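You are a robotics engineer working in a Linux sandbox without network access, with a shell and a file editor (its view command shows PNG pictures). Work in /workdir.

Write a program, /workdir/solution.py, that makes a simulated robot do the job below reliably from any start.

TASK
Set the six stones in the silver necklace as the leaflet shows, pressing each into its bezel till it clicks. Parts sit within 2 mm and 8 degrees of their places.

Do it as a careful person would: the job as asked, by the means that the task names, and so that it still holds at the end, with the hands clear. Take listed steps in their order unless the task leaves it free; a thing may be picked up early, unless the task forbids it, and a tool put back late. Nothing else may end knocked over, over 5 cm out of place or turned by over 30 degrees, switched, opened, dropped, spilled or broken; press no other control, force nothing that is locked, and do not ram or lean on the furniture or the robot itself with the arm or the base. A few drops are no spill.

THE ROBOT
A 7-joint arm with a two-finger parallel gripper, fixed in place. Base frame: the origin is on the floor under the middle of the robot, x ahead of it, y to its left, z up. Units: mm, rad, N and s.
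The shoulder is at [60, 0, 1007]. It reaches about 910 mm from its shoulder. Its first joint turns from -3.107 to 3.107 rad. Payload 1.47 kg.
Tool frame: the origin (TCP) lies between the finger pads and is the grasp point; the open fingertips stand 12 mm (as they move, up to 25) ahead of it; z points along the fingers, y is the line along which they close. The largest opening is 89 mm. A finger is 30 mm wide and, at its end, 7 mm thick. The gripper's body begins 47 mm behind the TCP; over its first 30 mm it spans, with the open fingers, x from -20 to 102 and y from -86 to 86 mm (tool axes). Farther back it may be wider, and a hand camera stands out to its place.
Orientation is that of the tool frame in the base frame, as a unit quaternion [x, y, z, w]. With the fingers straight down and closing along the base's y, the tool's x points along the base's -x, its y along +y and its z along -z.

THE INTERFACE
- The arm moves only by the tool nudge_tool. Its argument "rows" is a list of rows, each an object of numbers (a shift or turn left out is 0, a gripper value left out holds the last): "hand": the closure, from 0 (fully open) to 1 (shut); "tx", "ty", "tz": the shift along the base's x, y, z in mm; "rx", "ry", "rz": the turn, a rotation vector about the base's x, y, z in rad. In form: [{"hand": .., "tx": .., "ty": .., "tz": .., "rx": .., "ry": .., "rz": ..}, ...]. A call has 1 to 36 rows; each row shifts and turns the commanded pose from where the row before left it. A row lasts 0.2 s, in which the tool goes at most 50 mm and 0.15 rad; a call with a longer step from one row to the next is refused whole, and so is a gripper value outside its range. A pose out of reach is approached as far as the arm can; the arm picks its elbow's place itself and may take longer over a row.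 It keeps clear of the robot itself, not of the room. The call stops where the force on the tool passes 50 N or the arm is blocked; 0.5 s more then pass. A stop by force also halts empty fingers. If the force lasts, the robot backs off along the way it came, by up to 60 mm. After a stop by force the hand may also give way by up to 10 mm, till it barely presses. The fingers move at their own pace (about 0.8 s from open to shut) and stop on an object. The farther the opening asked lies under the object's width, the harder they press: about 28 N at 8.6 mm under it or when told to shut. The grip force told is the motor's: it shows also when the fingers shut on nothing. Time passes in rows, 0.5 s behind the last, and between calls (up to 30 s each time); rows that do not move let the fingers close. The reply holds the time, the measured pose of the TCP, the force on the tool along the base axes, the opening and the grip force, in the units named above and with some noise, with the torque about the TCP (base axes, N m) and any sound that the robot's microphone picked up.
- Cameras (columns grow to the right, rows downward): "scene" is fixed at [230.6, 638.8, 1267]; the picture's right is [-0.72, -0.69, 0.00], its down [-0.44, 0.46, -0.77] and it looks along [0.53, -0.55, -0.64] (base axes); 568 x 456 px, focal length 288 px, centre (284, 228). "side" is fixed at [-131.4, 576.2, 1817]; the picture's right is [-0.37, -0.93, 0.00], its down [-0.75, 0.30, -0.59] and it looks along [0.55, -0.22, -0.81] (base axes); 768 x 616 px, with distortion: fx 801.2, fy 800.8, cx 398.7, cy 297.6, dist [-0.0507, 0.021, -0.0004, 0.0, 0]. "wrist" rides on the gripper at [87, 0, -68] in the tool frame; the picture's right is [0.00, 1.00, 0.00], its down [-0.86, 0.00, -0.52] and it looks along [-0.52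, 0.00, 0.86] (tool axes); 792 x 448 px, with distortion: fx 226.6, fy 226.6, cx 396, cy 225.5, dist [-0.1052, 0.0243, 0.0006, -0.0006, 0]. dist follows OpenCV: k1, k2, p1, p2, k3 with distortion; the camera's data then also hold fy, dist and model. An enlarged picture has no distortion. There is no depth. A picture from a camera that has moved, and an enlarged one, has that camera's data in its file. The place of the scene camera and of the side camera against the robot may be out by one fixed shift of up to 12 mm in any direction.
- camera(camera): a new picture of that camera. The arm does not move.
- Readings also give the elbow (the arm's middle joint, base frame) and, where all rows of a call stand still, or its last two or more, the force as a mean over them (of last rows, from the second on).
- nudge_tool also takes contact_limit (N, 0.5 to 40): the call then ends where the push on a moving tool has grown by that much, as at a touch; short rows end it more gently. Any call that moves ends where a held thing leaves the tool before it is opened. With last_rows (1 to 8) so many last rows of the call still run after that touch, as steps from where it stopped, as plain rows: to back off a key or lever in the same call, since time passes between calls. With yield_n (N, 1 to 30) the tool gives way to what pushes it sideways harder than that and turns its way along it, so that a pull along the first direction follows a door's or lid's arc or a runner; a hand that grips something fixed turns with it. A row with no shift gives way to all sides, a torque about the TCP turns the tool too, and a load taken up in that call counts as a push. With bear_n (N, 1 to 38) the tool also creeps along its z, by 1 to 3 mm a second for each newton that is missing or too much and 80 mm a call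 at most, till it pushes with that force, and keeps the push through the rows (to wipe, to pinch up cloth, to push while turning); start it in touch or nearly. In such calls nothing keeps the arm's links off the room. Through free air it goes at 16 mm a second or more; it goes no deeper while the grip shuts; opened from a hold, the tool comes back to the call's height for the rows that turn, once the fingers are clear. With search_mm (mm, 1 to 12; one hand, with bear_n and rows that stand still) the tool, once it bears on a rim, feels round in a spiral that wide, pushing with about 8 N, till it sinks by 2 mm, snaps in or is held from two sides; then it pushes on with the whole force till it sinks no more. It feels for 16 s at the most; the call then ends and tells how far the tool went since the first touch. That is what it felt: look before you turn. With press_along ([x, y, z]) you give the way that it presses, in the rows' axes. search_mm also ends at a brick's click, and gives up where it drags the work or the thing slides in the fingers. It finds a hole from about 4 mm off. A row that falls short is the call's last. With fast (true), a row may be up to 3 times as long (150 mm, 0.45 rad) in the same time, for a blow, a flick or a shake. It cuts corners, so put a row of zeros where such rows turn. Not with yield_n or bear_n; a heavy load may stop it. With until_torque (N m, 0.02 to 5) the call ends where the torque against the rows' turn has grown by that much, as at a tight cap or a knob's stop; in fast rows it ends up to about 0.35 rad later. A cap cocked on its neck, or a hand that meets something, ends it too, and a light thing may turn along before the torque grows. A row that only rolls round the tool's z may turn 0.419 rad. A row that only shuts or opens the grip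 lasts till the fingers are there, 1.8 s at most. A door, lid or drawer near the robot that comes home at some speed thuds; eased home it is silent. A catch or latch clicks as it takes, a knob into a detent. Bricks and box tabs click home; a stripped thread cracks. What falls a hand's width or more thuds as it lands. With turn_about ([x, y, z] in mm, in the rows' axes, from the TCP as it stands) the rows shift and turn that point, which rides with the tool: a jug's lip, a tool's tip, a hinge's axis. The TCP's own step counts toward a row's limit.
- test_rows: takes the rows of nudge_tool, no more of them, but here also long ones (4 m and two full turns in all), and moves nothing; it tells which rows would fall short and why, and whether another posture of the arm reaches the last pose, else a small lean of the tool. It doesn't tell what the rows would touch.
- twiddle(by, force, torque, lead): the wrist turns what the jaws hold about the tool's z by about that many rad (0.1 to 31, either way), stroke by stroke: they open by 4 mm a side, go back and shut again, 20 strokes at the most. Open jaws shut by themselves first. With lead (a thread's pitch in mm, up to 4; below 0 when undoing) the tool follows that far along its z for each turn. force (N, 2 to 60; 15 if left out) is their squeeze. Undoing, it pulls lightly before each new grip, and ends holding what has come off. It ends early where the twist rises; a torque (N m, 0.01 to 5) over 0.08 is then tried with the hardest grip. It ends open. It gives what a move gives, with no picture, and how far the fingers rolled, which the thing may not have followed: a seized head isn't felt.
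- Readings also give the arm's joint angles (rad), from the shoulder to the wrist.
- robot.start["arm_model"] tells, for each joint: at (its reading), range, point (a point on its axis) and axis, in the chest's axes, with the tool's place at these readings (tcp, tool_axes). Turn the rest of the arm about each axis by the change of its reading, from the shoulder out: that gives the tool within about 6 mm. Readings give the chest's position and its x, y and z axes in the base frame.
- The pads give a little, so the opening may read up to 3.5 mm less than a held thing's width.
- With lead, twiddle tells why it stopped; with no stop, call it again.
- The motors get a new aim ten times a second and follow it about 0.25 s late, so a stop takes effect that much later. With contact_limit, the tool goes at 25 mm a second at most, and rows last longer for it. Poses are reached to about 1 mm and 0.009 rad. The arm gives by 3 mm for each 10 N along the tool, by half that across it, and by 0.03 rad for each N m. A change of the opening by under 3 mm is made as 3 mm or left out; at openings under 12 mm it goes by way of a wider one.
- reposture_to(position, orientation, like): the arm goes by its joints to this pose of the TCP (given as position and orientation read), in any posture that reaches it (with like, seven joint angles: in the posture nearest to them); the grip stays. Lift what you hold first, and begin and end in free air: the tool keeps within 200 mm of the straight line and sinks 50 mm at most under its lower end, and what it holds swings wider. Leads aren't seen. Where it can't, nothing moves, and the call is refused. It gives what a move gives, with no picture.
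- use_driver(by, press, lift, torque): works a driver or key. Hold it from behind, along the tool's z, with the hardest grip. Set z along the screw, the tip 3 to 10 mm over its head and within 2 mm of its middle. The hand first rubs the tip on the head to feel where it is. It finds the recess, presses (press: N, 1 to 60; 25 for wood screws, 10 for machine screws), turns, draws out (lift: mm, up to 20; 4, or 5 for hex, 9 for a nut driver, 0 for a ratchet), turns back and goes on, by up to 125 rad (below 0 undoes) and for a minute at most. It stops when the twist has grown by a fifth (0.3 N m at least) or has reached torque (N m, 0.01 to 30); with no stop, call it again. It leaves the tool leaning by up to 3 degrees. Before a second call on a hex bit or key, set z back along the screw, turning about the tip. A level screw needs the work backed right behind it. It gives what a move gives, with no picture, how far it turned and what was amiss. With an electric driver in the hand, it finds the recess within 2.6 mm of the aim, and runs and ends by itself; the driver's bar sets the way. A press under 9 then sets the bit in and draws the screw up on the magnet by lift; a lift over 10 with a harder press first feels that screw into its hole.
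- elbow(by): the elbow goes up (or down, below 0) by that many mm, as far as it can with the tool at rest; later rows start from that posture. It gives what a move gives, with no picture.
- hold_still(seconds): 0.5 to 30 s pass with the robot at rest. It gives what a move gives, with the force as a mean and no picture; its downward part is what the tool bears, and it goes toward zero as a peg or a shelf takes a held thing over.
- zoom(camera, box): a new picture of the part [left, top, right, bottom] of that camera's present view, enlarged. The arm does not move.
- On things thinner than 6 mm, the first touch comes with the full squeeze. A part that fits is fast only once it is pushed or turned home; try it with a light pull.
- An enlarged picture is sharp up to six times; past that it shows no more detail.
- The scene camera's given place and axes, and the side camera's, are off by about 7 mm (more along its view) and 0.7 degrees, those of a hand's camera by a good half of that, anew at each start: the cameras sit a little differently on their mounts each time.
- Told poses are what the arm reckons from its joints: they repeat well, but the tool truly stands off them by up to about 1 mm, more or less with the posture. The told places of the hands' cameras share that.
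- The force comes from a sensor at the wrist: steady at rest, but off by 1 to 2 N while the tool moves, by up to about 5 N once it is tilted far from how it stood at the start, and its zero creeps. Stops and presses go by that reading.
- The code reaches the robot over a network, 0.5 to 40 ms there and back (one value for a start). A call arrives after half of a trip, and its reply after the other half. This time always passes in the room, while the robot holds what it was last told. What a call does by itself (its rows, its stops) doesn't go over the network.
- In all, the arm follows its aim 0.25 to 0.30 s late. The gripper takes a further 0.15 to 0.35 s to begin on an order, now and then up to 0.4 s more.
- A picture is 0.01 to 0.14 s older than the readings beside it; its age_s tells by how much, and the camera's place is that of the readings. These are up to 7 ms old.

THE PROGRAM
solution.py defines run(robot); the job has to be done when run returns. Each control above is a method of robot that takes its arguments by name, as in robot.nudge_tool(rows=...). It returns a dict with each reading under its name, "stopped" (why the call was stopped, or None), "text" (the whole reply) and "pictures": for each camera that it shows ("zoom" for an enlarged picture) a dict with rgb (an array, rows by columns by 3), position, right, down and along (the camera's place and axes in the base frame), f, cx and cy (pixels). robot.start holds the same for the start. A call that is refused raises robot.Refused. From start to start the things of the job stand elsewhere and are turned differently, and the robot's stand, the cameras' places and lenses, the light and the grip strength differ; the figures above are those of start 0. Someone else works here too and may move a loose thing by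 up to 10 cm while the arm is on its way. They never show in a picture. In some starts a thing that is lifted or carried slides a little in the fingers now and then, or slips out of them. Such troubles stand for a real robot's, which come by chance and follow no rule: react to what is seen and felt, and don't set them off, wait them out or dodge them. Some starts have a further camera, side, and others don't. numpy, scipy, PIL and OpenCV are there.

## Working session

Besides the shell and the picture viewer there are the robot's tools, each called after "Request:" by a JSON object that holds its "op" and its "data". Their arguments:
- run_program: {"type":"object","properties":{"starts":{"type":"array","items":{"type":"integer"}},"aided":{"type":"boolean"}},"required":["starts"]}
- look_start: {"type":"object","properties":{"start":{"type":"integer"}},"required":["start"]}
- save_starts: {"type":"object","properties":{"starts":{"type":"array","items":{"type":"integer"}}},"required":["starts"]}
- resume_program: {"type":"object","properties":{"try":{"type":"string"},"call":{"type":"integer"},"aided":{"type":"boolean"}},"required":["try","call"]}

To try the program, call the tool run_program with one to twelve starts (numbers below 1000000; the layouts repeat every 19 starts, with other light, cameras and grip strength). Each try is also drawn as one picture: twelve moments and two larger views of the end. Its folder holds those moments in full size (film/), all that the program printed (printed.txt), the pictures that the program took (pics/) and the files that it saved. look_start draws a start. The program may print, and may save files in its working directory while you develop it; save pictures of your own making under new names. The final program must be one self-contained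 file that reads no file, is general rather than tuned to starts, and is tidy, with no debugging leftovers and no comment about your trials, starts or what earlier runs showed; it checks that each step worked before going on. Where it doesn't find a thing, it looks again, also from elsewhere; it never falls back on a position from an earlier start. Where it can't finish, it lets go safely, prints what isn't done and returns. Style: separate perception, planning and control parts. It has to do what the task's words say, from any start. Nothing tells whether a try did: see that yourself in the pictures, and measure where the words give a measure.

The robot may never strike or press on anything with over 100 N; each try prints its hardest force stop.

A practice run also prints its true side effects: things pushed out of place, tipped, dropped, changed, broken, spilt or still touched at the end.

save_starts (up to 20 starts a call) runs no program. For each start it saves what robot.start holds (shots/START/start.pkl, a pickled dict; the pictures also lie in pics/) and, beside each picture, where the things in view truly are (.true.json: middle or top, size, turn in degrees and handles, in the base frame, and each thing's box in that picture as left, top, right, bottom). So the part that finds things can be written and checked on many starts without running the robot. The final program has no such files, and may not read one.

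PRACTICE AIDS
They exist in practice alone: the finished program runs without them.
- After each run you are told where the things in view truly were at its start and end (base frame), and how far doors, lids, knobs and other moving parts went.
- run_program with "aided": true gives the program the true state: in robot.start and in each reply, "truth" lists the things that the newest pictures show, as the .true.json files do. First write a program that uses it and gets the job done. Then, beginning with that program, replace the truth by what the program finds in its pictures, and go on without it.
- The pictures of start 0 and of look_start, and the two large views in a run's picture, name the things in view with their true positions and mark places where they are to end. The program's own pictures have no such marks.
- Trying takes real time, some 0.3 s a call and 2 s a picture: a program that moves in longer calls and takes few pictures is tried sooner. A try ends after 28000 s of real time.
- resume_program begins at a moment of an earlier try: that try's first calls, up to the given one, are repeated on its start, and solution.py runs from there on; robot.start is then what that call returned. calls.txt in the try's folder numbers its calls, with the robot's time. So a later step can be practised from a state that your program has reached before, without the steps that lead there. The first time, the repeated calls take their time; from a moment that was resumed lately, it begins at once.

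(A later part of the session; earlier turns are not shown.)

```bash
cd /workdir && ls && wc -l src/*.py && cat src/a_models.py
```

```text
col.py
e1.py
e2.py
e3.py
e4.py
e5.py
e6.py
e7.py
e8.py
e9.py
fitmat.py
fitneck.py
fitplate.py
fits.pkl
geo.py
gv.py
mont.py
p15.npy
pics
runs
shots
solution.py
src
start0
t_b.py
t_cal.py
t_map.py
t_mask.py
t_shape.py
t_stone.py
tab.py
v
xbase.py
  293 src/a_models.py
  219 src/b_percept.py
  117 src/c_stones.py
   83 src/d_survey.py
  712 total
"""Sets six stones into the bezels of a necklace, in the leaflet's order.

The file has five parts: the shapes of the things, perception, planning,
control, and the job that ties them together. Units are mm, rad, N and s.
"""
from dataclasses import dataclass, field
from functools import cached_property

import cv2
import numpy as np
from scipy import ndimage
from scipy.optimize import least_squares
from scipy.spatial.transform import Rotation

UP = np.array([0.0, 0.0, 1.0])
DEG = np.pi / 180


def unit(v):
    return v / np.linalg.norm(v, axis=-1, keepdims=True)


def wrap(angle):
    return (angle + np.pi) % (2 * np.pi) - np.pi


def heading(v):
    return np.arctan2(v[1], v[0])


def level(angle):
    """The level unit vector with that heading."""
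    return np.array([np.cos(angle), np.sin(angle), 0.0])


def turn(rotvec):
    return Rotation.from_rotvec(rotvec).as_matrix()


def rotvec_of(matrix):
    return Rotation.from_matrix(matrix).as_rotvec()


def angle_between(a, b):
    return np.arccos(np.clip(unit(a) @ unit(b), -1.0, 1.0))


def at_height(xy, z):
    xy = np.asarray(xy, float)[..., :2]
    return np.concatenate([xy, np.full(xy.shape[:-1] + (1,), float(z))], -1)


@dataclass
class Pose:
    """A frame: its origin and its axes (as columns) in the parent frame."""
    p: np.ndarray
    R: np.ndarray

    def apply(self, points):
        return points @ self.R.T + self.p

    def local(self, points):
        return (points - self.p) @ self.R

    def inverse(self):
        return Pose(-self.p @ self.R, self.R.T)

    def shifted(self, by):
        return Pose(self.p + by, self.R)

    def __matmul__(self, other):
        return Pose(self.apply(other.p), self.R @ other.R)


def flat_pose(x, y, z, yaw):
    return Pose(np.array([x, y, z], float), turn(UP * yaw))


# ======================================================================
# Shapes of the things
# ======================================================================

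MAT_HALF = (87.0, 73.0)      # the maroon mat; its middle is the block's origin
MAT_CORNER = 14.5
MAT_HEIGHT = 22.0            # over the table
BLOCK_HALF = (95.0, 80.0)
PLATE_TOP = 2.0              # this and the next two are heights over the mat
RIM_TOP = 6.0
LOOSE_BACK = 2.6             # the back of a stone that lies in its bezel, not yet pressed
CLICK_DEPTH = 1.2            # how far it sinks as it clicks
PAD_HALF = (57.5, 85.0)
PAD_FACE_HALF = (54.5, 82.0)
PAD_HEIGHT = 10.0
STONE_HEIGHT = 13.0
STONE_WALL = 8.0             # height of the straight wall under the dome


def rounded_rectangle(half, corner, count=24):
    """Points round a rectangle, and their outward normals."""
    a, b = half[0] - corner, half[1] - corner
    points, normals = [], []
    for t in np.linspace(-0.95, 0.95, count):
        for s in (1, -1):
            points += [(t * a, s * half[1]), (s * half[0], t * b)]
            normals += [(0, s), (s, 0)]
    return np.array(points), np.array(normals, float)


def collar(angle, side):
    """A point of the collar plate; side is 1 at its outer and -1 at its inner edge."""
    radius = 85.0 + side * (17.87 - 12.6 * angle ** 2 + 2.3 * angle ** 4)
    return np.stack([radius * np.sin(angle), 69.15 - radius * np.cos(angle)], -1)


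def plate_edge():
    """Points on the edge of the silver plate, and their outward normals."""
    points, normals = [], []
    angles = np.linspace(-0.97, 0.97, 56)
    for side in (1, -1):
        use = angles[(np.abs(np.abs(angles) - 0.83) > 0.09) & ((np.abs(angles) > 0.06) | (side < 0))]
        along = unit(collar(use + 1e-3, side) - collar(use, side))
        points.append(collar(use, side))
        normals.append(side * along[:, ::-1] * [1, -1])
    for end in (1.002, -1.002):
        points.append(collar(np.full(5, end), np.linspace(-0.8, 0.8, 5)))
        normals.append(np.tile(np.sign(end) * np.array([np.cos(end), np.sin(end)]), (5, 1)))
    return np.vstack(points), np.vstack(normals)


@dataclass(eq=False)
class Cut:
    """A kind of stone. Its frame is at the middle of its box, z through the dome."""
    name: str
    outline: np.ndarray      # the flat back, anticlockwise
    colour: tuple            # log(R/G), log(B/G) against the table's colour
    grip_angles: tuple       # directions across which its walls are parallel
    symmetry: int            # look-alike turns about z; 0 for a round stone

    @cached_property
    def vertices(self):
        dome, rise = np.linspace(0, 0.5 * np.pi, 6, endpoint=False), STONE_HEIGHT - STONE_WALL
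        rings = [(1.0, 0.0)] + [(np.cos(t) ** 1.15, STONE_WALL + rise * np.sin(t) ** 1.15) for t in dome]
        points = [at_height(self.outline * scale, z) for scale, z in rings] + [[UP * STONE_HEIGHT]]
        return np.vstack(points) - UP * STONE_HEIGHT / 2

    @cached_property
    def radius(self):
        return np.linalg.norm(self.outline, axis=1).max()

    def width(self, angle):
        return np.ptp(self.outline @ level(angle)[:2])


def make_cuts():
    t = np.linspace(0, 2 * np.pi, 32, endpoint=False)
    c, s = np.cos(t), np.sin(t)
    ring = np.stack([c, s], 1)
    cushion = ring * 11.0 / ((np.abs(c + s) ** 5 + np.abs(c - s) ** 5)[:, None] / 2) ** 0.2
    drop = np.stack([c * (1 - 0.33 * s), s], 1)
    drop *= np.array([10.0, 13.5]) / drop.max(0)
    return (Cut("blue oval", ring * [16.0, 11.5], (0.10, 0.80), (90 * DEG,), 2),
            Cut("red teardrop", drop, (1.15, 0.0), (0.0,), 1),
            Cut("green square", cushion, (-0.55, -0.27), (45 * DEG, 135 * DEG), 4),
            Cut("yellow round", ring * 8.0, (0.45, -0.90), tuple(np.arange(0, 180, 15) * DEG), 0))


OVAL, TEARDROP, SQUARE, ROUND = CUTS = make_cuts()


@dataclass(eq=False)
class Bezel:
    name: str
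    cut: Cut
    place: tuple             # in the block's frame

    def seat(self, block):
        """Where the stone's frame is when it lies in the bezel, before it is pressed."""
        return block @ flat_pose(*self.place, LOOSE_BACK + STONE_HEIGHT / 2, 0.0)


# In the order of the leaflet's steps.
BEZELS = (Bezel("middle", OVAL, (0.0, -15.9)),
          Bezel("pendant", TEARDROP, (0.0, -53.3)),
          Bezel("inner left", SQUARE, (-37.1, -7.3)),
          Bezel("inner right", SQUARE, (37.1, -7.3)),
          Bezel("outer left", ROUND, (-62.55, 11.4)),
          Bezel("outer right", ROUND, (62.55, 11.4)))


@dataclass(eq=False)
class Stone:
    cut: Cut
    pose: Pose
    misfit: float = 0.0      # how badly its outline matched the pictures

    @property
    def tilt(self):
        return angle_between(self.pose.R[:, 2], UP)

    @property
    def points(self):
        return self.pose.apply(self.cut.vertices)



FAR = 30.0                   # distances are not told apart beyond this


class Grid:
    """A square of cells on a level plane."""

    def __init__(self, middle, half, cell):
        self.cell, self.corner = cell, np.asarray(middle[:2], float) - half
        steps = np.arange(0, 2 * half, cell)
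        self.xy = self.corner + np.stack(np.meshgrid(steps, steps), -1)

    def fill(self, polygon):
        """The mask of the cells inside a polygon."""
        corners = np.rint((np.asarray(polygon)[:, :2] - self.corner) / self.cell * 16).astype(np.int32)
        return cv2.fillPoly(np.zeros(self.xy.shape[:2], np.uint8), [corners], 1, shift=4) > 0

    def outside(self, mask):
        """Each cell's distance from the mask's edge; below 0 within the mask."""
        away, within = (np.minimum(cv2.distanceTransform(m.astype(np.uint8), cv2.DIST_L2, cv2.DIST_MASK_PRECISE), 1e4)
                        for m in (~mask, mask))
        return np.where(mask, 0.5 - within, away - 0.5) * self.cell

    def read(self, field, points):
        at = (points[..., 1::-1] - self.corner[::-1]) / self.cell
        return ndimage.map_coordinates(field, at.reshape(-1, 2).T, order=1, mode="nearest").reshape(at.shape[:-1])


@dataclass
class Slab:
    """An upright prism: a level shape, as the distances from its edge in a frame on its top face."""
    top: Pose
    grid: Grid
    field: np.ndarray

    @classmethod
    def of(cls, top, outline, grow=0.0, cell=0.5):
        grid = Grid((0, 0), np.abs(outline).max() + grow + FAR, cell)
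        return cls(top, grid, grid.outside(grid.fill(outline)) - grow + cell / 2)

    def aside(self, points):
        return self.grid.read(self.field, self.top.local(points))

    def distance(self, points):
        aside, above = self.aside(points), points[..., 2] - self.top.p[2]
        return np.hypot(np.maximum(aside, 0), np.maximum(above, 0)) + np.minimum(np.maximum(aside, above), 0)


@dataclass
class Ground:
    """The table with things on it, each made of slabs."""
    table_z: float
    slabs: list

    def plus(self, slabs):
        return Ground(self.table_z, self.slabs + slabs)

    def distance(self, points, far=FAR):
        """How far the points are from anything solid; below 0 inside."""
        found = np.minimum(points[..., 2] - self.table_z, far)
        for slab in self.slabs:
            low = points[..., 2] < slab.top.p[2] + far
            found[low] = np.minimum(found[low], slab.distance(points[low]))
        return found

    def height(self, xy, margin=0.0):
        points = at_height(xy, 0)
        return np.max([np.full(points.shape[:-1], self.table_z)]
                      + [np.where(s.aside(points) < margin, s.top.p[2], self.table_z) for s in self.slabs], 0)


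def rectangle(half):
    return np.array([(1, 1), (-1, 1), (-1, -1), (1, -1)]) * np.asarray(half)


def block_slabs(block, filled):
    """The block with its plate, the rims of the bezels, and the stones in the filled ones."""
    angles = np.linspace(-1.0, 1.0, 40)
    slabs = [Slab.of(block, rectangle(BLOCK_HALF)),
             Slab.of(block.shifted(UP * PLATE_TOP), np.vstack([collar(angles, 1), collar(angles[::-1], -1)]))]
    for bezel in BEZELS:
        seat = block @ flat_pose(*bezel.place, 0.0, 0.0)
        rim = Slab.of(seat.shifted(UP * RIM_TOP), bezel.cut.outline, 1.35, cell=0.25)
        slabs.append(Slab(rim.top, rim.grid, np.abs(rim.field) - 0.85))
        if bezel in filled:
            back = LOOSE_BACK - CLICK_DEPTH
            slabs += [Slab.of(seat.shifted(UP * (back + height)), bezel.cut.outline * scale)
                      for height, scale in ((STONE_WALL + 1.5, 1.0), (STONE_HEIGHT, 0.8))]
    return slabs
```

```bash
cd /workdir && cat src/b_percept.py
```

```text
# ======================================================================
# Perception
# ======================================================================

class View:
    """A picture with its camera. `mount` corrects the camera's told place."""

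    def __init__(self, picture, mount=None):
        self.rgb = np.asarray(picture["rgb"])
        u, _, vt = np.linalg.svd(np.column_stack([picture[k] for k in ("right", "down", "along")]))
        self.told = Pose(np.array(picture["position"], float), u @ vt)
        self.focal = np.array([picture["f"], picture.get("fy", picture["f"])], float)
        self.centre = np.array([picture["cx"], picture["cy"]], float)
        self.dist = np.array(picture.get("dist", np.zeros(5)), float)
        self.remount(np.zeros(6) if mount is None else mount)

    def remount(self, mount):
        self.pose = self.told @ Pose(mount[:3], turn(mount[3:]))

    def project(self, points):
        v = self.pose.local(points)
        depth = np.where(v[..., 2] > 1.0, v[..., 2], np.nan)
        x, y = v[..., 0] / depth, v[..., 1] / depth
        k1, k2, p1, p2, k3 = self.dist
        r2 = x * x + y * y
        k = 1 + r2 * (k1 + r2 * (k2 + r2 * k3))
        bent = np.stack([x * k + 2 * p1 * x * y + p2 * (r2 + 2 * x * x),
                         y * k + p1 * (r2 + 2 * y * y) + 2 * p2 * x * y], -1)
        return np.nan_to_num(self.centre + self.focal * bent, nan=-1e4)

    def on_plane(self, pixels, z):
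        """Where the rays of these pixels meet the level plane at height z."""
        bent = ((pixels - self.centre) / self.focal).reshape(-1, 1, 2)
        xy = cv2.undistortPointsIter(bent, np.eye(3), self.dist, None, None, (cv2.TERM_CRITERIA_COUNT, 30, 0))
        rays = at_height(xy[:, 0], 1.0) @ self.pose.R.T
        return self.pose.p + rays * ((z - self.pose.p[2]) / np.minimum(rays[:, 2:], -1e-3))

    def sample(self, image, points, outside=np.nan):
        """The values of an image of this view at points in the room."""
        uv = np.clip(self.project(points), -1e4, 1e4).astype(np.float32)
        flat = uv.reshape(-1, uv.shape[-2], 2)
        values = cv2.remap(image, flat, None, cv2.INTER_LINEAR, borderValue=(outside,) * 4)
        return values.reshape(uv.shape[:-1] + image.shape[2:])

    @cached_property
    def smooth(self):
        return cv2.GaussianBlur(self.rgb.astype(np.float32), (0, 0), 0.7)

    @cached_property
    def light(self):
        return self.smooth[..., 1] / max(np.median(self.smooth[..., 1]), 20.0)

    @cached_property
    def chroma(self):
        return chroma_of(self.smooth)


def chroma_of(rgb):
    """log(R/G) and log(B/G): the colour with the brightness taken out."""
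    log = np.log(rgb + 4.0)
    return log[..., ::2] - log[..., 1:2]


def table_colour(views):
    """The chroma of the green table top, which all other colours are held against."""
    chroma = np.vstack([v.chroma[::3, ::3][v.light[::3, ::3] > 0.4] for v in views])
    green = chroma[(chroma.sum(1) < -0.24) & (np.abs(chroma[:, 0] - chroma[:, 1]) < 0.5)]
    return np.median(green, 0) if len(green) > 200 else np.array([-0.17, -0.25])


def disc(radius):
    return cv2.getStructuringElement(cv2.MORPH_ELLIPSE, (2 * radius + 1,) * 2)


def table_mask(view, tint):
    """The pixels that show the table top; dark things that mirror its green are left out."""
    off = view.chroma - tint
    greener = -off.sum(-1) / 2
    warmer = (off[..., 0] - off[..., 1]) / 2
    mask = (greener > 0.42 * tint.sum() / 2) & (greener < 0.16) & (np.abs(warmer) < 0.13)
    around = cv2.morphologyEx(view.light, cv2.MORPH_CLOSE, disc(14))
    mask &= (view.light > 0.25) & (view.smooth[..., 0] < 245) & (view.light > 0.62 * np.minimum(around, 1.2))
    return cv2.morphologyEx(mask.astype(np.uint8), cv2.MORPH_OPEN, disc(3)) > 0


def likeness(chroma, tint, cut):
    """About 1 where the colour is the stone's, and 0 or less on the table, pad and fingers."""
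    colour = np.array(cut.colour)
    off = chroma - tint
    along = off @ colour / (colour @ colour)
    aside = np.abs(off @ (colour[::-1] * [1, -1])) / (colour @ colour)
    return (along - 0.8 * aside).astype(np.float32)


# ---- The block and the pad -------------------------------------------

def block_guesses(view):
    """Rough poses of the block in one view, as (score, pose), best first."""
    angles = np.linspace(-0.9, 0.9, 25)
    silver = np.vstack([collar(angles, 0.0), [(0, -48), (0, -53), (0, -58)]])
    bare = np.vstack([collar(angles[4:-4], -2.4), collar(angles[2:9], 2.2), collar(angles[-9:-2], 2.2)])
    redness = view.chroma[..., 0] - table_colour([view])[0]
    guesses = []
    for limit in (0.3, 0.38, 0.46, 0.56):
        red = ((redness > limit) & (view.light < 1.1)).astype(np.uint8)
        joined = cv2.morphologyEx(red, cv2.MORPH_CLOSE, np.ones((3, 3)))
        for contour in cv2.findContours(joined, cv2.RETR_EXTERNAL, cv2.CHAIN_APPROX_NONE)[0]:
            if cv2.contourArea(contour) < 250:
                continue
            below = view.pose.p[2] - 100.0
            flat = view.on_plane(contour[:, 0].astype(float), below)[:, :2].astype(np.float32)
            middle, (w, h), degrees = cv2.minAreaRect(flat)
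            if min(w, h) < 1 or abs(max(w, h) / min(w, h) - MAT_HALF[0] / MAT_HALF[1]) > 0.15:
                continue
            scale = np.sqrt(4 * MAT_HALF[0] * MAT_HALF[1] / (w * h))
            centre = view.pose.p + scale * (at_height(middle, below) - view.pose.p)
            filled = cv2.contourArea(cv2.convexHull(flat)) / (w * h)
            for yaw in degrees * DEG + (w < h) * np.pi / 2 + np.array([0, np.pi]):
                pose = flat_pose(*centre, yaw)
                shares = [view.sample(red.astype(np.float32), pose.apply(at_height(xy, 0)), 0.5).mean()
                          for xy in (bare, silver)]
                guesses.append((filled * (shares[0] - shares[1]), pose))
    return sorted((g for g in guesses if g[0] > 0.55), key=lambda g: -g[0])


def falling_edges(view, image, points, normals, reach, least):
    """Looks along each normal for the steepest fall of an image.

    Gives the indices of the points that have one, the pixel where it is, and the edge's normal there.
    """
    steps = np.linspace(-reach, reach, 61)
    step = steps[1] - steps[0]
    lines = points[:, None] + normals[:, None] * steps[:, None]
    fall = -ndimage.gaussian_filter1d(view.sample(image, lines), max(0.25, reach / 16) / step, order=1) / step
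    seen = np.isfinite(fall).all(1)
    fall = np.nan_to_num(fall)
    best = fall.argmax(1)
    found = np.nonzero(seen & (fall.max(1) > least) & (best > 0) & (best < len(steps) - 1))[0]
    if not len(found):
        return found, np.zeros((0, 2)), np.zeros((0, 2))
    along = view.project(points[found] + np.cross(UP, normals[found])) - view.project(points[found])
    return found, view.project(lines[found, best[found]]), unit(along[:, ::-1] * [1, -1])


def fit_outlines(views, outlines, pose, reaches, mount=None):
    """Fits a level thing's x, y and yaw to the edges in the views.

    An outline is (points, normals, image of a view, least fall). With a mount, that and the
    thing's height are fitted too. Gives the pose, the mount and the share of edges that fit.
    """
    state = np.r_[pose.p, heading(pose.R[:, 0]), np.zeros(6) if mount is None else mount]
    free = [0, 1, 3] if mount is None else list(range(10))
    start, spread = state.copy(), np.array([1e3, 1e3, 1e3, 1e3, 3, 3, 3, 0.01, 0.01, 0.01])

    def place(values):
        state[free] = values
        for view in views if mount is not None else ():
            view.remount(state[4:])
        return flat_pose(*state[:4])

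    def errors(values):
        at = place(values)
        pixels = [((view.project(at.apply(points)) - uv) * normal).sum(1) for view, points, uv, normal in matches]
        return np.concatenate(pixels + [(state - start) / spread])

    for reach in reaches:
        pose, matches = place(state[free]), []
        for view in views:
            for points, normals, image, least in outlines:
                found, uv, normal = falling_edges(view, image(view), pose.apply(points), normals @ pose.R.T,
                                                  reach, least)
                matches.append((view, points[found], uv, normal))
        fit = least_squares(errors, state[free], loss="cauchy", f_scale=max(0.4, reach / 5), x_scale="jac",
                            max_nfev=25)
        pose = place(fit.x)
    share = (np.abs(fit.fun[:-len(state)]) < 1.0).sum() / (len(views) * sum(len(o[0]) for o in outlines))
    return pose, state[4:], share


def block_outlines():
    mat, plate = rounded_rectangle(MAT_HALF, MAT_CORNER), plate_edge()
    return [(at_height(mat[0], 0), at_height(mat[1], 0), lambda v: v.chroma[..., 0].copy(), 0.04),
            (at_height(plate[0], PLATE_TOP), at_height(plate[1], 0), lambda v: v.light, 0.1)]


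def calibrate(views, block):
    """The block's pose and the hand camera's true mount, from views with the hand turned many ways."""
    return fit_outlines(views, block_outlines(), block, (7, 5, 3, 1.5, 1.5), mount=np.zeros(6))


def fit_block(views, block, reaches=(5, 2, 1.2)):
    pose, _, share = fit_outlines(views, block_outlines(), block, reaches)
    return pose, share


def find_pad(views, tint, table_z, around):
    """The pose of the white pad's face, or None."""
    grid, z = Grid(around, 450, 2.0), table_z + PAD_HEIGHT
    pale = []
    for view in views:
        table = table_mask(view, tint)
        bright = view.light > 1.15 * np.median(view.light[table]) if table.any() else False
        pale.append((bright & ~table & (np.linalg.norm(view.chroma - tint - [0.24, 0.16], axis=-1) < 0.2))
                    .astype(np.float32))
    layers = np.array([view.sample(image, at_height(grid.xy, z)) for view, image in zip(views, pale)])
    agreed = np.nansum(layers, 0) > 0.5 * np.maximum(np.isfinite(layers).sum(0), 2)
    agreed = cv2.morphologyEx(agreed.astype(np.uint8), cv2.MORPH_OPEN, np.ones((3, 3)))
    points, normals = rounded_rectangle(PAD_FACE_HALF, 3.0)
    outline = [(at_height(points, 0), at_height(normals, 0), lambda v: v.light, 0.15)]
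    best = (0.2, None)
    for contour in cv2.findContours(agreed, cv2.RETR_EXTERNAL, cv2.CHAIN_APPROX_NONE)[0]:
        middle, (w, h), degrees = cv2.minAreaRect((grid.corner + contour[:, 0] * grid.cell).astype(np.float32))
        if np.abs(np.sort([w, h]) - 2 * np.array(PAD_FACE_HALF)).max() < 30:
            guess = flat_pose(*middle, z, degrees * DEG + (w > h) * np.pi / 2)
            pose, _, share = fit_outlines(views, outline, guess, (14, 6, 2.5))
            best = max(best, (share, pose), key=lambda b: b[0])
    return best[1]
```

```bash
cd /workdir && cat src/c_stones.py src/d_survey.py
```

```text
# ---- The stones -------------------------------------------------------

class Silhouette:
    """The outline of a stone in one view, in mm on a plane that faces the camera."""
    HALF, CELL, COUNT = 27.0, 0.2, 64

    def __init__(self, view, tint, cut, near):
        self.eye = view.pose.p
        self.range = np.linalg.norm(near - self.eye)
        sight = (near - self.eye) / self.range
        right = unit(np.cross(view.pose.R[:, 1], sight))
        self.axes = np.column_stack([right, np.cross(sight, right), sight])
        steps = np.arange(-self.HALF, self.HALF, self.CELL)
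        plane = at_height(np.stack(np.meshgrid(steps, steps), -1), 0)
        self.patch = view.sample(view.smooth, near + plane @ self.axes.T, 0.0)
        self.points = self.trace(likeness(chroma_of(self.patch), tint, cut), cut)

    def trace(self, score, cut):
        score = cv2.GaussianBlur(score, (0, 0), 1.0)
        mask = cv2.morphologyEx((score > 0.33).astype(np.uint8), cv2.MORPH_OPEN, np.ones((3, 3)))
        middle = (self.HALF / self.CELL,) * 2
        contours = [c for c in cv2.findContours(mask, cv2.RETR_EXTERNAL, cv2.CHAIN_APPROX_NONE)[0]
                    if cv2.contourArea(c) * self.CELL ** 2 > 30]
        if not contours:
            return None
        contour = max(contours, key=lambda c: cv2.pointPolygonTest(c, middle, True))
        hull = cv2.convexHull(contour)
        if cv2.contourArea(hull) * self.CELL ** 2 < 1.1 * np.pi * cut.radius * (cut.radius + 2.0):
            contour = hull
        loop = np.vstack([contour[:, 0], contour[:1, 0]]) * self.CELL - self.HALF
        run = np.r_[0, np.cumsum(np.linalg.norm(np.diff(loop, axis=0), axis=1))]
        at = np.linspace(0, run[-1], self.COUNT, endpoint=False)
        return np.stack([np.interp(at, run, loop[:, 0]), np.interp(at, run, loop[:, 1])], 1)

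    def gaps(self, cut, origins, axes, directions):
        """How far each outline point lies outside the stone, for many poses at once.

        Also gives the slope of that against a shift and a turn of the stone, and how far the point is to
        be trusted: a stone's lower parts are dark and mirror the table, so there the outline falls short.
        """
        arms = np.einsum("hij,vj->hvi", axes, cut.vertices)
        seen = (arms + (origins - self.eye)[:, None]) @ self.axes
        angles = np.linspace(0, 2 * np.pi, directions, endpoint=False)
        normals = np.stack([np.cos(angles), np.sin(angles)])
        reach = (seen[..., :2] * (self.range / seen[..., 2:])).astype(np.float32) @ normals.astype(np.float32)
        outermost = reach.argmax(1)
        beyond = self.points @ normals - np.take_along_axis(reach, outermost[:, None], 1)
        facing, gap = beyond.argmax(2), beyond.max(2)
        outward = (normals.T @ self.axes[:, :2].T)[facing]
        arm = np.take_along_axis(arms, np.take_along_axis(outermost, facing, 1)[..., None], 1)
        trust = np.where(gap > 0, 1.5, np.interp(outward[..., 2], (-0.25, 0.0), (0.1, 1.0)))
        return gap, -np.concatenate([outward, np.cross(arm, outward)], -1), trust


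def gaps_to_ground(ground, cut, origins, axes):
    """How far a stone in these poses floats over the ground, and the slope of that."""
    arms = np.einsum("hij,vj->hvi", axes, cut.vertices)
    distance = ground.distance(arms + origins[:, None], far=8.0)
    near = np.exp(-(distance - distance.min(1, keepdims=True)) / 0.15)
    arm = np.einsum("hv,hvi->hi", near / near.sum(1, keepdims=True), arms)
    probes = ground.distance((origins + arm)[:, None] + 0.5 * np.vstack([np.eye(3), -np.eye(3)]))
    outward = probes[:, :3] - probes[:, 3:]
    return distance.min(1), np.concatenate([outward, np.cross(arm, outward)], -1)


def settle(cut, silhouettes, origins, axes, scales, ground=None, stiffness=np.zeros((6, 6)), directions=96):
    """Moves each trial pose of a stone till it fits the silhouettes. Gives the poses and their misfits.

    With a ground the stone has to rest on it. `stiffness` holds a pose where it began.
    """
    def measure():
        parts = [s.gaps(cut, origins, axes, directions) for s in silhouettes]
        afloat = gaps_to_ground(ground, cut, origins, axes) if ground else (np.zeros(len(axes)), np.zeros((len(axes), 6)))
        return [np.concatenate([part[i] for part in parts], 1) for i in range(3)] + list(afloat)

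    moved = np.zeros((len(origins), 6))
    for scale in scales:
        gap, slope, trust, afloat, lift = measure()
        weight = trust / (1 + (gap / scale) ** 2)
        normal = (np.einsum("hn,hni,hnj->hij", weight, slope, slope) + 40 * lift[:, :, None] * lift[:, None]
                  + np.diag([0.5] * 3 + [12.0] * 3) + stiffness)
        pull = np.einsum("hn,hni,hn->hi", weight, slope, gap) + 40 * lift * afloat[:, None] + moved @ stiffness
        step = -np.linalg.solve(normal, pull[..., None])[..., 0]
        moved += step
        origins, axes = origins + step[:, :3], turn(step[:, 3:]) @ axes
    gap, _, trust, afloat, _ = measure()
    return origins, axes, (trust * gap ** 2 / (gap ** 2 + 0.6 ** 2)).mean(1) + 0.08 * afloat ** 2


def trial_axes(cut):
    """Orientations that between them come near any way in which a stone can lie."""
    spins = {0: [0], 4: [0, 45], 2: [0, 60, 120], 1: range(0, 360, 60)}[cut.symmetry]
    leans = [(0, 0), (180, 0)] + [(tilt, way + tilt) for tilt in (45, 90, 135) for way in range(0, 360, 60)]
    return np.array([turn(level(way * DEG) * tilt * DEG) @ turn(UP * spin * DEG)
                     for tilt, way in leans for spin in spins])


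def silhouettes_of(views, tint, cut, near):
    return [s for s in (Silhouette(v, tint, cut, near) for v in views) if s.points is not None]


def fit_stone(views, tint, cut, near, ground):
    """The stone near that place, however it lies, and by what factor the next best way of lying fits worse."""
    silhouettes = silhouettes_of(views, tint, cut, near)
    if len(silhouettes) < 2:
        return None, 0.0
    axes = trial_axes(cut)
    origins, axes, misfit = settle(cut, silhouettes, np.tile(near, (len(axes), 1)), axes,
                                   (6, 4, 3, 2, 1.5, 1, 1, 0.7, 0.7), ground, directions=40)
    keep = np.argsort(misfit)[:20]
    origins, axes, misfit = settle(cut, silhouettes, origins[keep], axes[keep], (0.7, 0.5, 0.5) + (0.35,) * 9, ground)
    best = misfit.argmin()
    unlike = axes[:, :, 2] @ axes[best, :, 2] < np.cos(35 * DEG)
    lead = misfit[unlike].min() / misfit[best] if unlike.any() else np.inf
    return Stone(cut, Pose(origins[best], axes[best]), misfit[best]), lead


# ---- The whole table --------------------------------------------------

@dataclass(eq=False)
class Sighting:
    """A patch of a stone's colour and size."""
    cut: Cut
    place: np.ndarray
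    score: float


def spot_stones(views, tint, ground, around):
    """Places that look like a stone in most of the views that show them, the likeliest first."""
    grid = Grid(around, 440, 2.0)
    points = at_height(grid.xy, 0) + UP * (ground.height(grid.xy)[..., None] + STONE_WALL)
    chromas = [view.sample(view.chroma, points) for view in views]
    sightings = []
    for cut in CUTS:
        reach = np.arange(-18, 19) * grid.cell
        radii = np.hypot(*np.meshgrid(reach, reach))
        core, ring = radii < 0.62 * cut.radius, np.abs(radii - cut.radius - 13) < 4
        scores = []
        for view, chroma in zip(views, chromas):
            like = np.nan_to_num(likeness(chroma, tint, cut)).clip(0, 0.8)
            inner, outer = (cv2.filter2D(like, -1, kernel / kernel.sum()) for kernel in (core, ring))
            steep = unit(view.pose.p - points)[..., 2] > 0.55
            scores.append(np.where(np.isfinite(chroma[..., 0]) & steep, inner - 1.3 * outer, -9.0))
        scores = np.sort(scores, 0)[::-1]
        shown = (scores > -9).sum(0)
        kept = np.arange(len(views))[:, None, None] < np.maximum(np.ceil(0.75 * shown), 2)
        score = (scores.clip(0) * kept).sum(0) / kept.sum(0)
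        peaks = (score > 0.33) & (score == cv2.dilate(score, (radii < 14).astype(np.uint8)))
        sightings += [Sighting(cut, place, value) for place, value in zip(points[peaks], score[peaks])]
    return sorted(sightings, key=lambda s: -s.score)


class Clutter:
    """What else stands on the table, found by where the views do not show its green top.

    Slim things, like the bottles, are carved down to their outline by the rays that pass them. Wide
    ones, like the tray and the leaflet, are taken to rise from their foot as steeply as an easel.
    """
    SLIM_HEIGHTS = (0, 7, 14, 22, 32, 44, 56, 68, 80, 92)
    WIDE_HEIGHTS = (35, 60, 92, 130, 170, 220, 280, 350)
    STEEPEST = 2.8

    def __init__(self, views, tint, ground, around):
        self.grid = grid = Grid(around, 560, 2.0)
        self.table_z = ground.table_z
        masks = [table_mask(view, tint).astype(np.float32) for view in views]
        self.passed = [np.any([view.sample(mask, at_height(grid.xy, self.table_z + height), 0.0) > 0.8
                               for view, mask in zip(views, masks)], 0) for height in self.SLIM_HEIGHTS]
        self.known = ground.height(grid.xy) > self.table_z
        shaded = [slab.aside(at_height(grid.xy, 0)) < 0.7 * (slab.top.p[2] - self.table_z) for slab in ground.slabs]
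        self.floor = self.largest(np.any(shaded + self.passed[:1], 0))
        self.table = self.hull(self.floor)
        gap = self.hull(self.table | (np.linalg.norm(grid.xy, axis=-1) < 330)) & ~self.table
        self.gap = grid.outside(grid.outside(gap) < -10) < 22
        self.wide = ~(self.floor | self.gap) & (grid.outside(grid.outside(~(self.floor | self.gap)) < -32) < 48)

    def largest(self, mask):
        labels, _ = ndimage.label(self.grid.outside(mask) < -4)
        return mask & (self.grid.outside(labels == 1 + np.bincount(labels.ravel())[1:].argmax()) < 12)

    def hull(self, mask):
        return self.grid.fill(cv2.convexHull(self.grid.xy[mask].astype(np.float32))[:, 0])

    def slabs(self, without=None):
        """The clutter as slabs, leaving out a stone that is about to be taken."""
        grid = self.grid
        lifted = np.zeros_like(self.known)
        if without is not None:
            footprint = cv2.convexHull(without.points[:, :2].astype(np.float32))[:, 0]
            lifted = grid.outside(grid.fill(footprint)) < 3.5
        slim = ~(self.floor | self.gap | self.wide | lifted)
        near_slim = (grid.outside(grid.outside(slim) < -2.5) < 13) & ~(lifted | self.known)
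        layers = [(12.0, ~self.table), (1e3, ~(self.table | self.gap))]
        layers += [(top, near_slim & ~passed) for top, passed in zip(self.SLIM_HEIGHTS[1:], self.passed)]
        depth = -grid.outside(self.wide)
        layers += [(top, depth * self.STEEPEST > low - self.WIDE_HEIGHTS[0] / 2 if low else self.wide)
                   for low, top in zip((0,) + self.WIDE_HEIGHTS, self.WIDE_HEIGHTS)]
        return [Slab(flat_pose(0, 0, self.table_z + top, 0), grid, grid.outside(mask)) for top, mask in layers]
```

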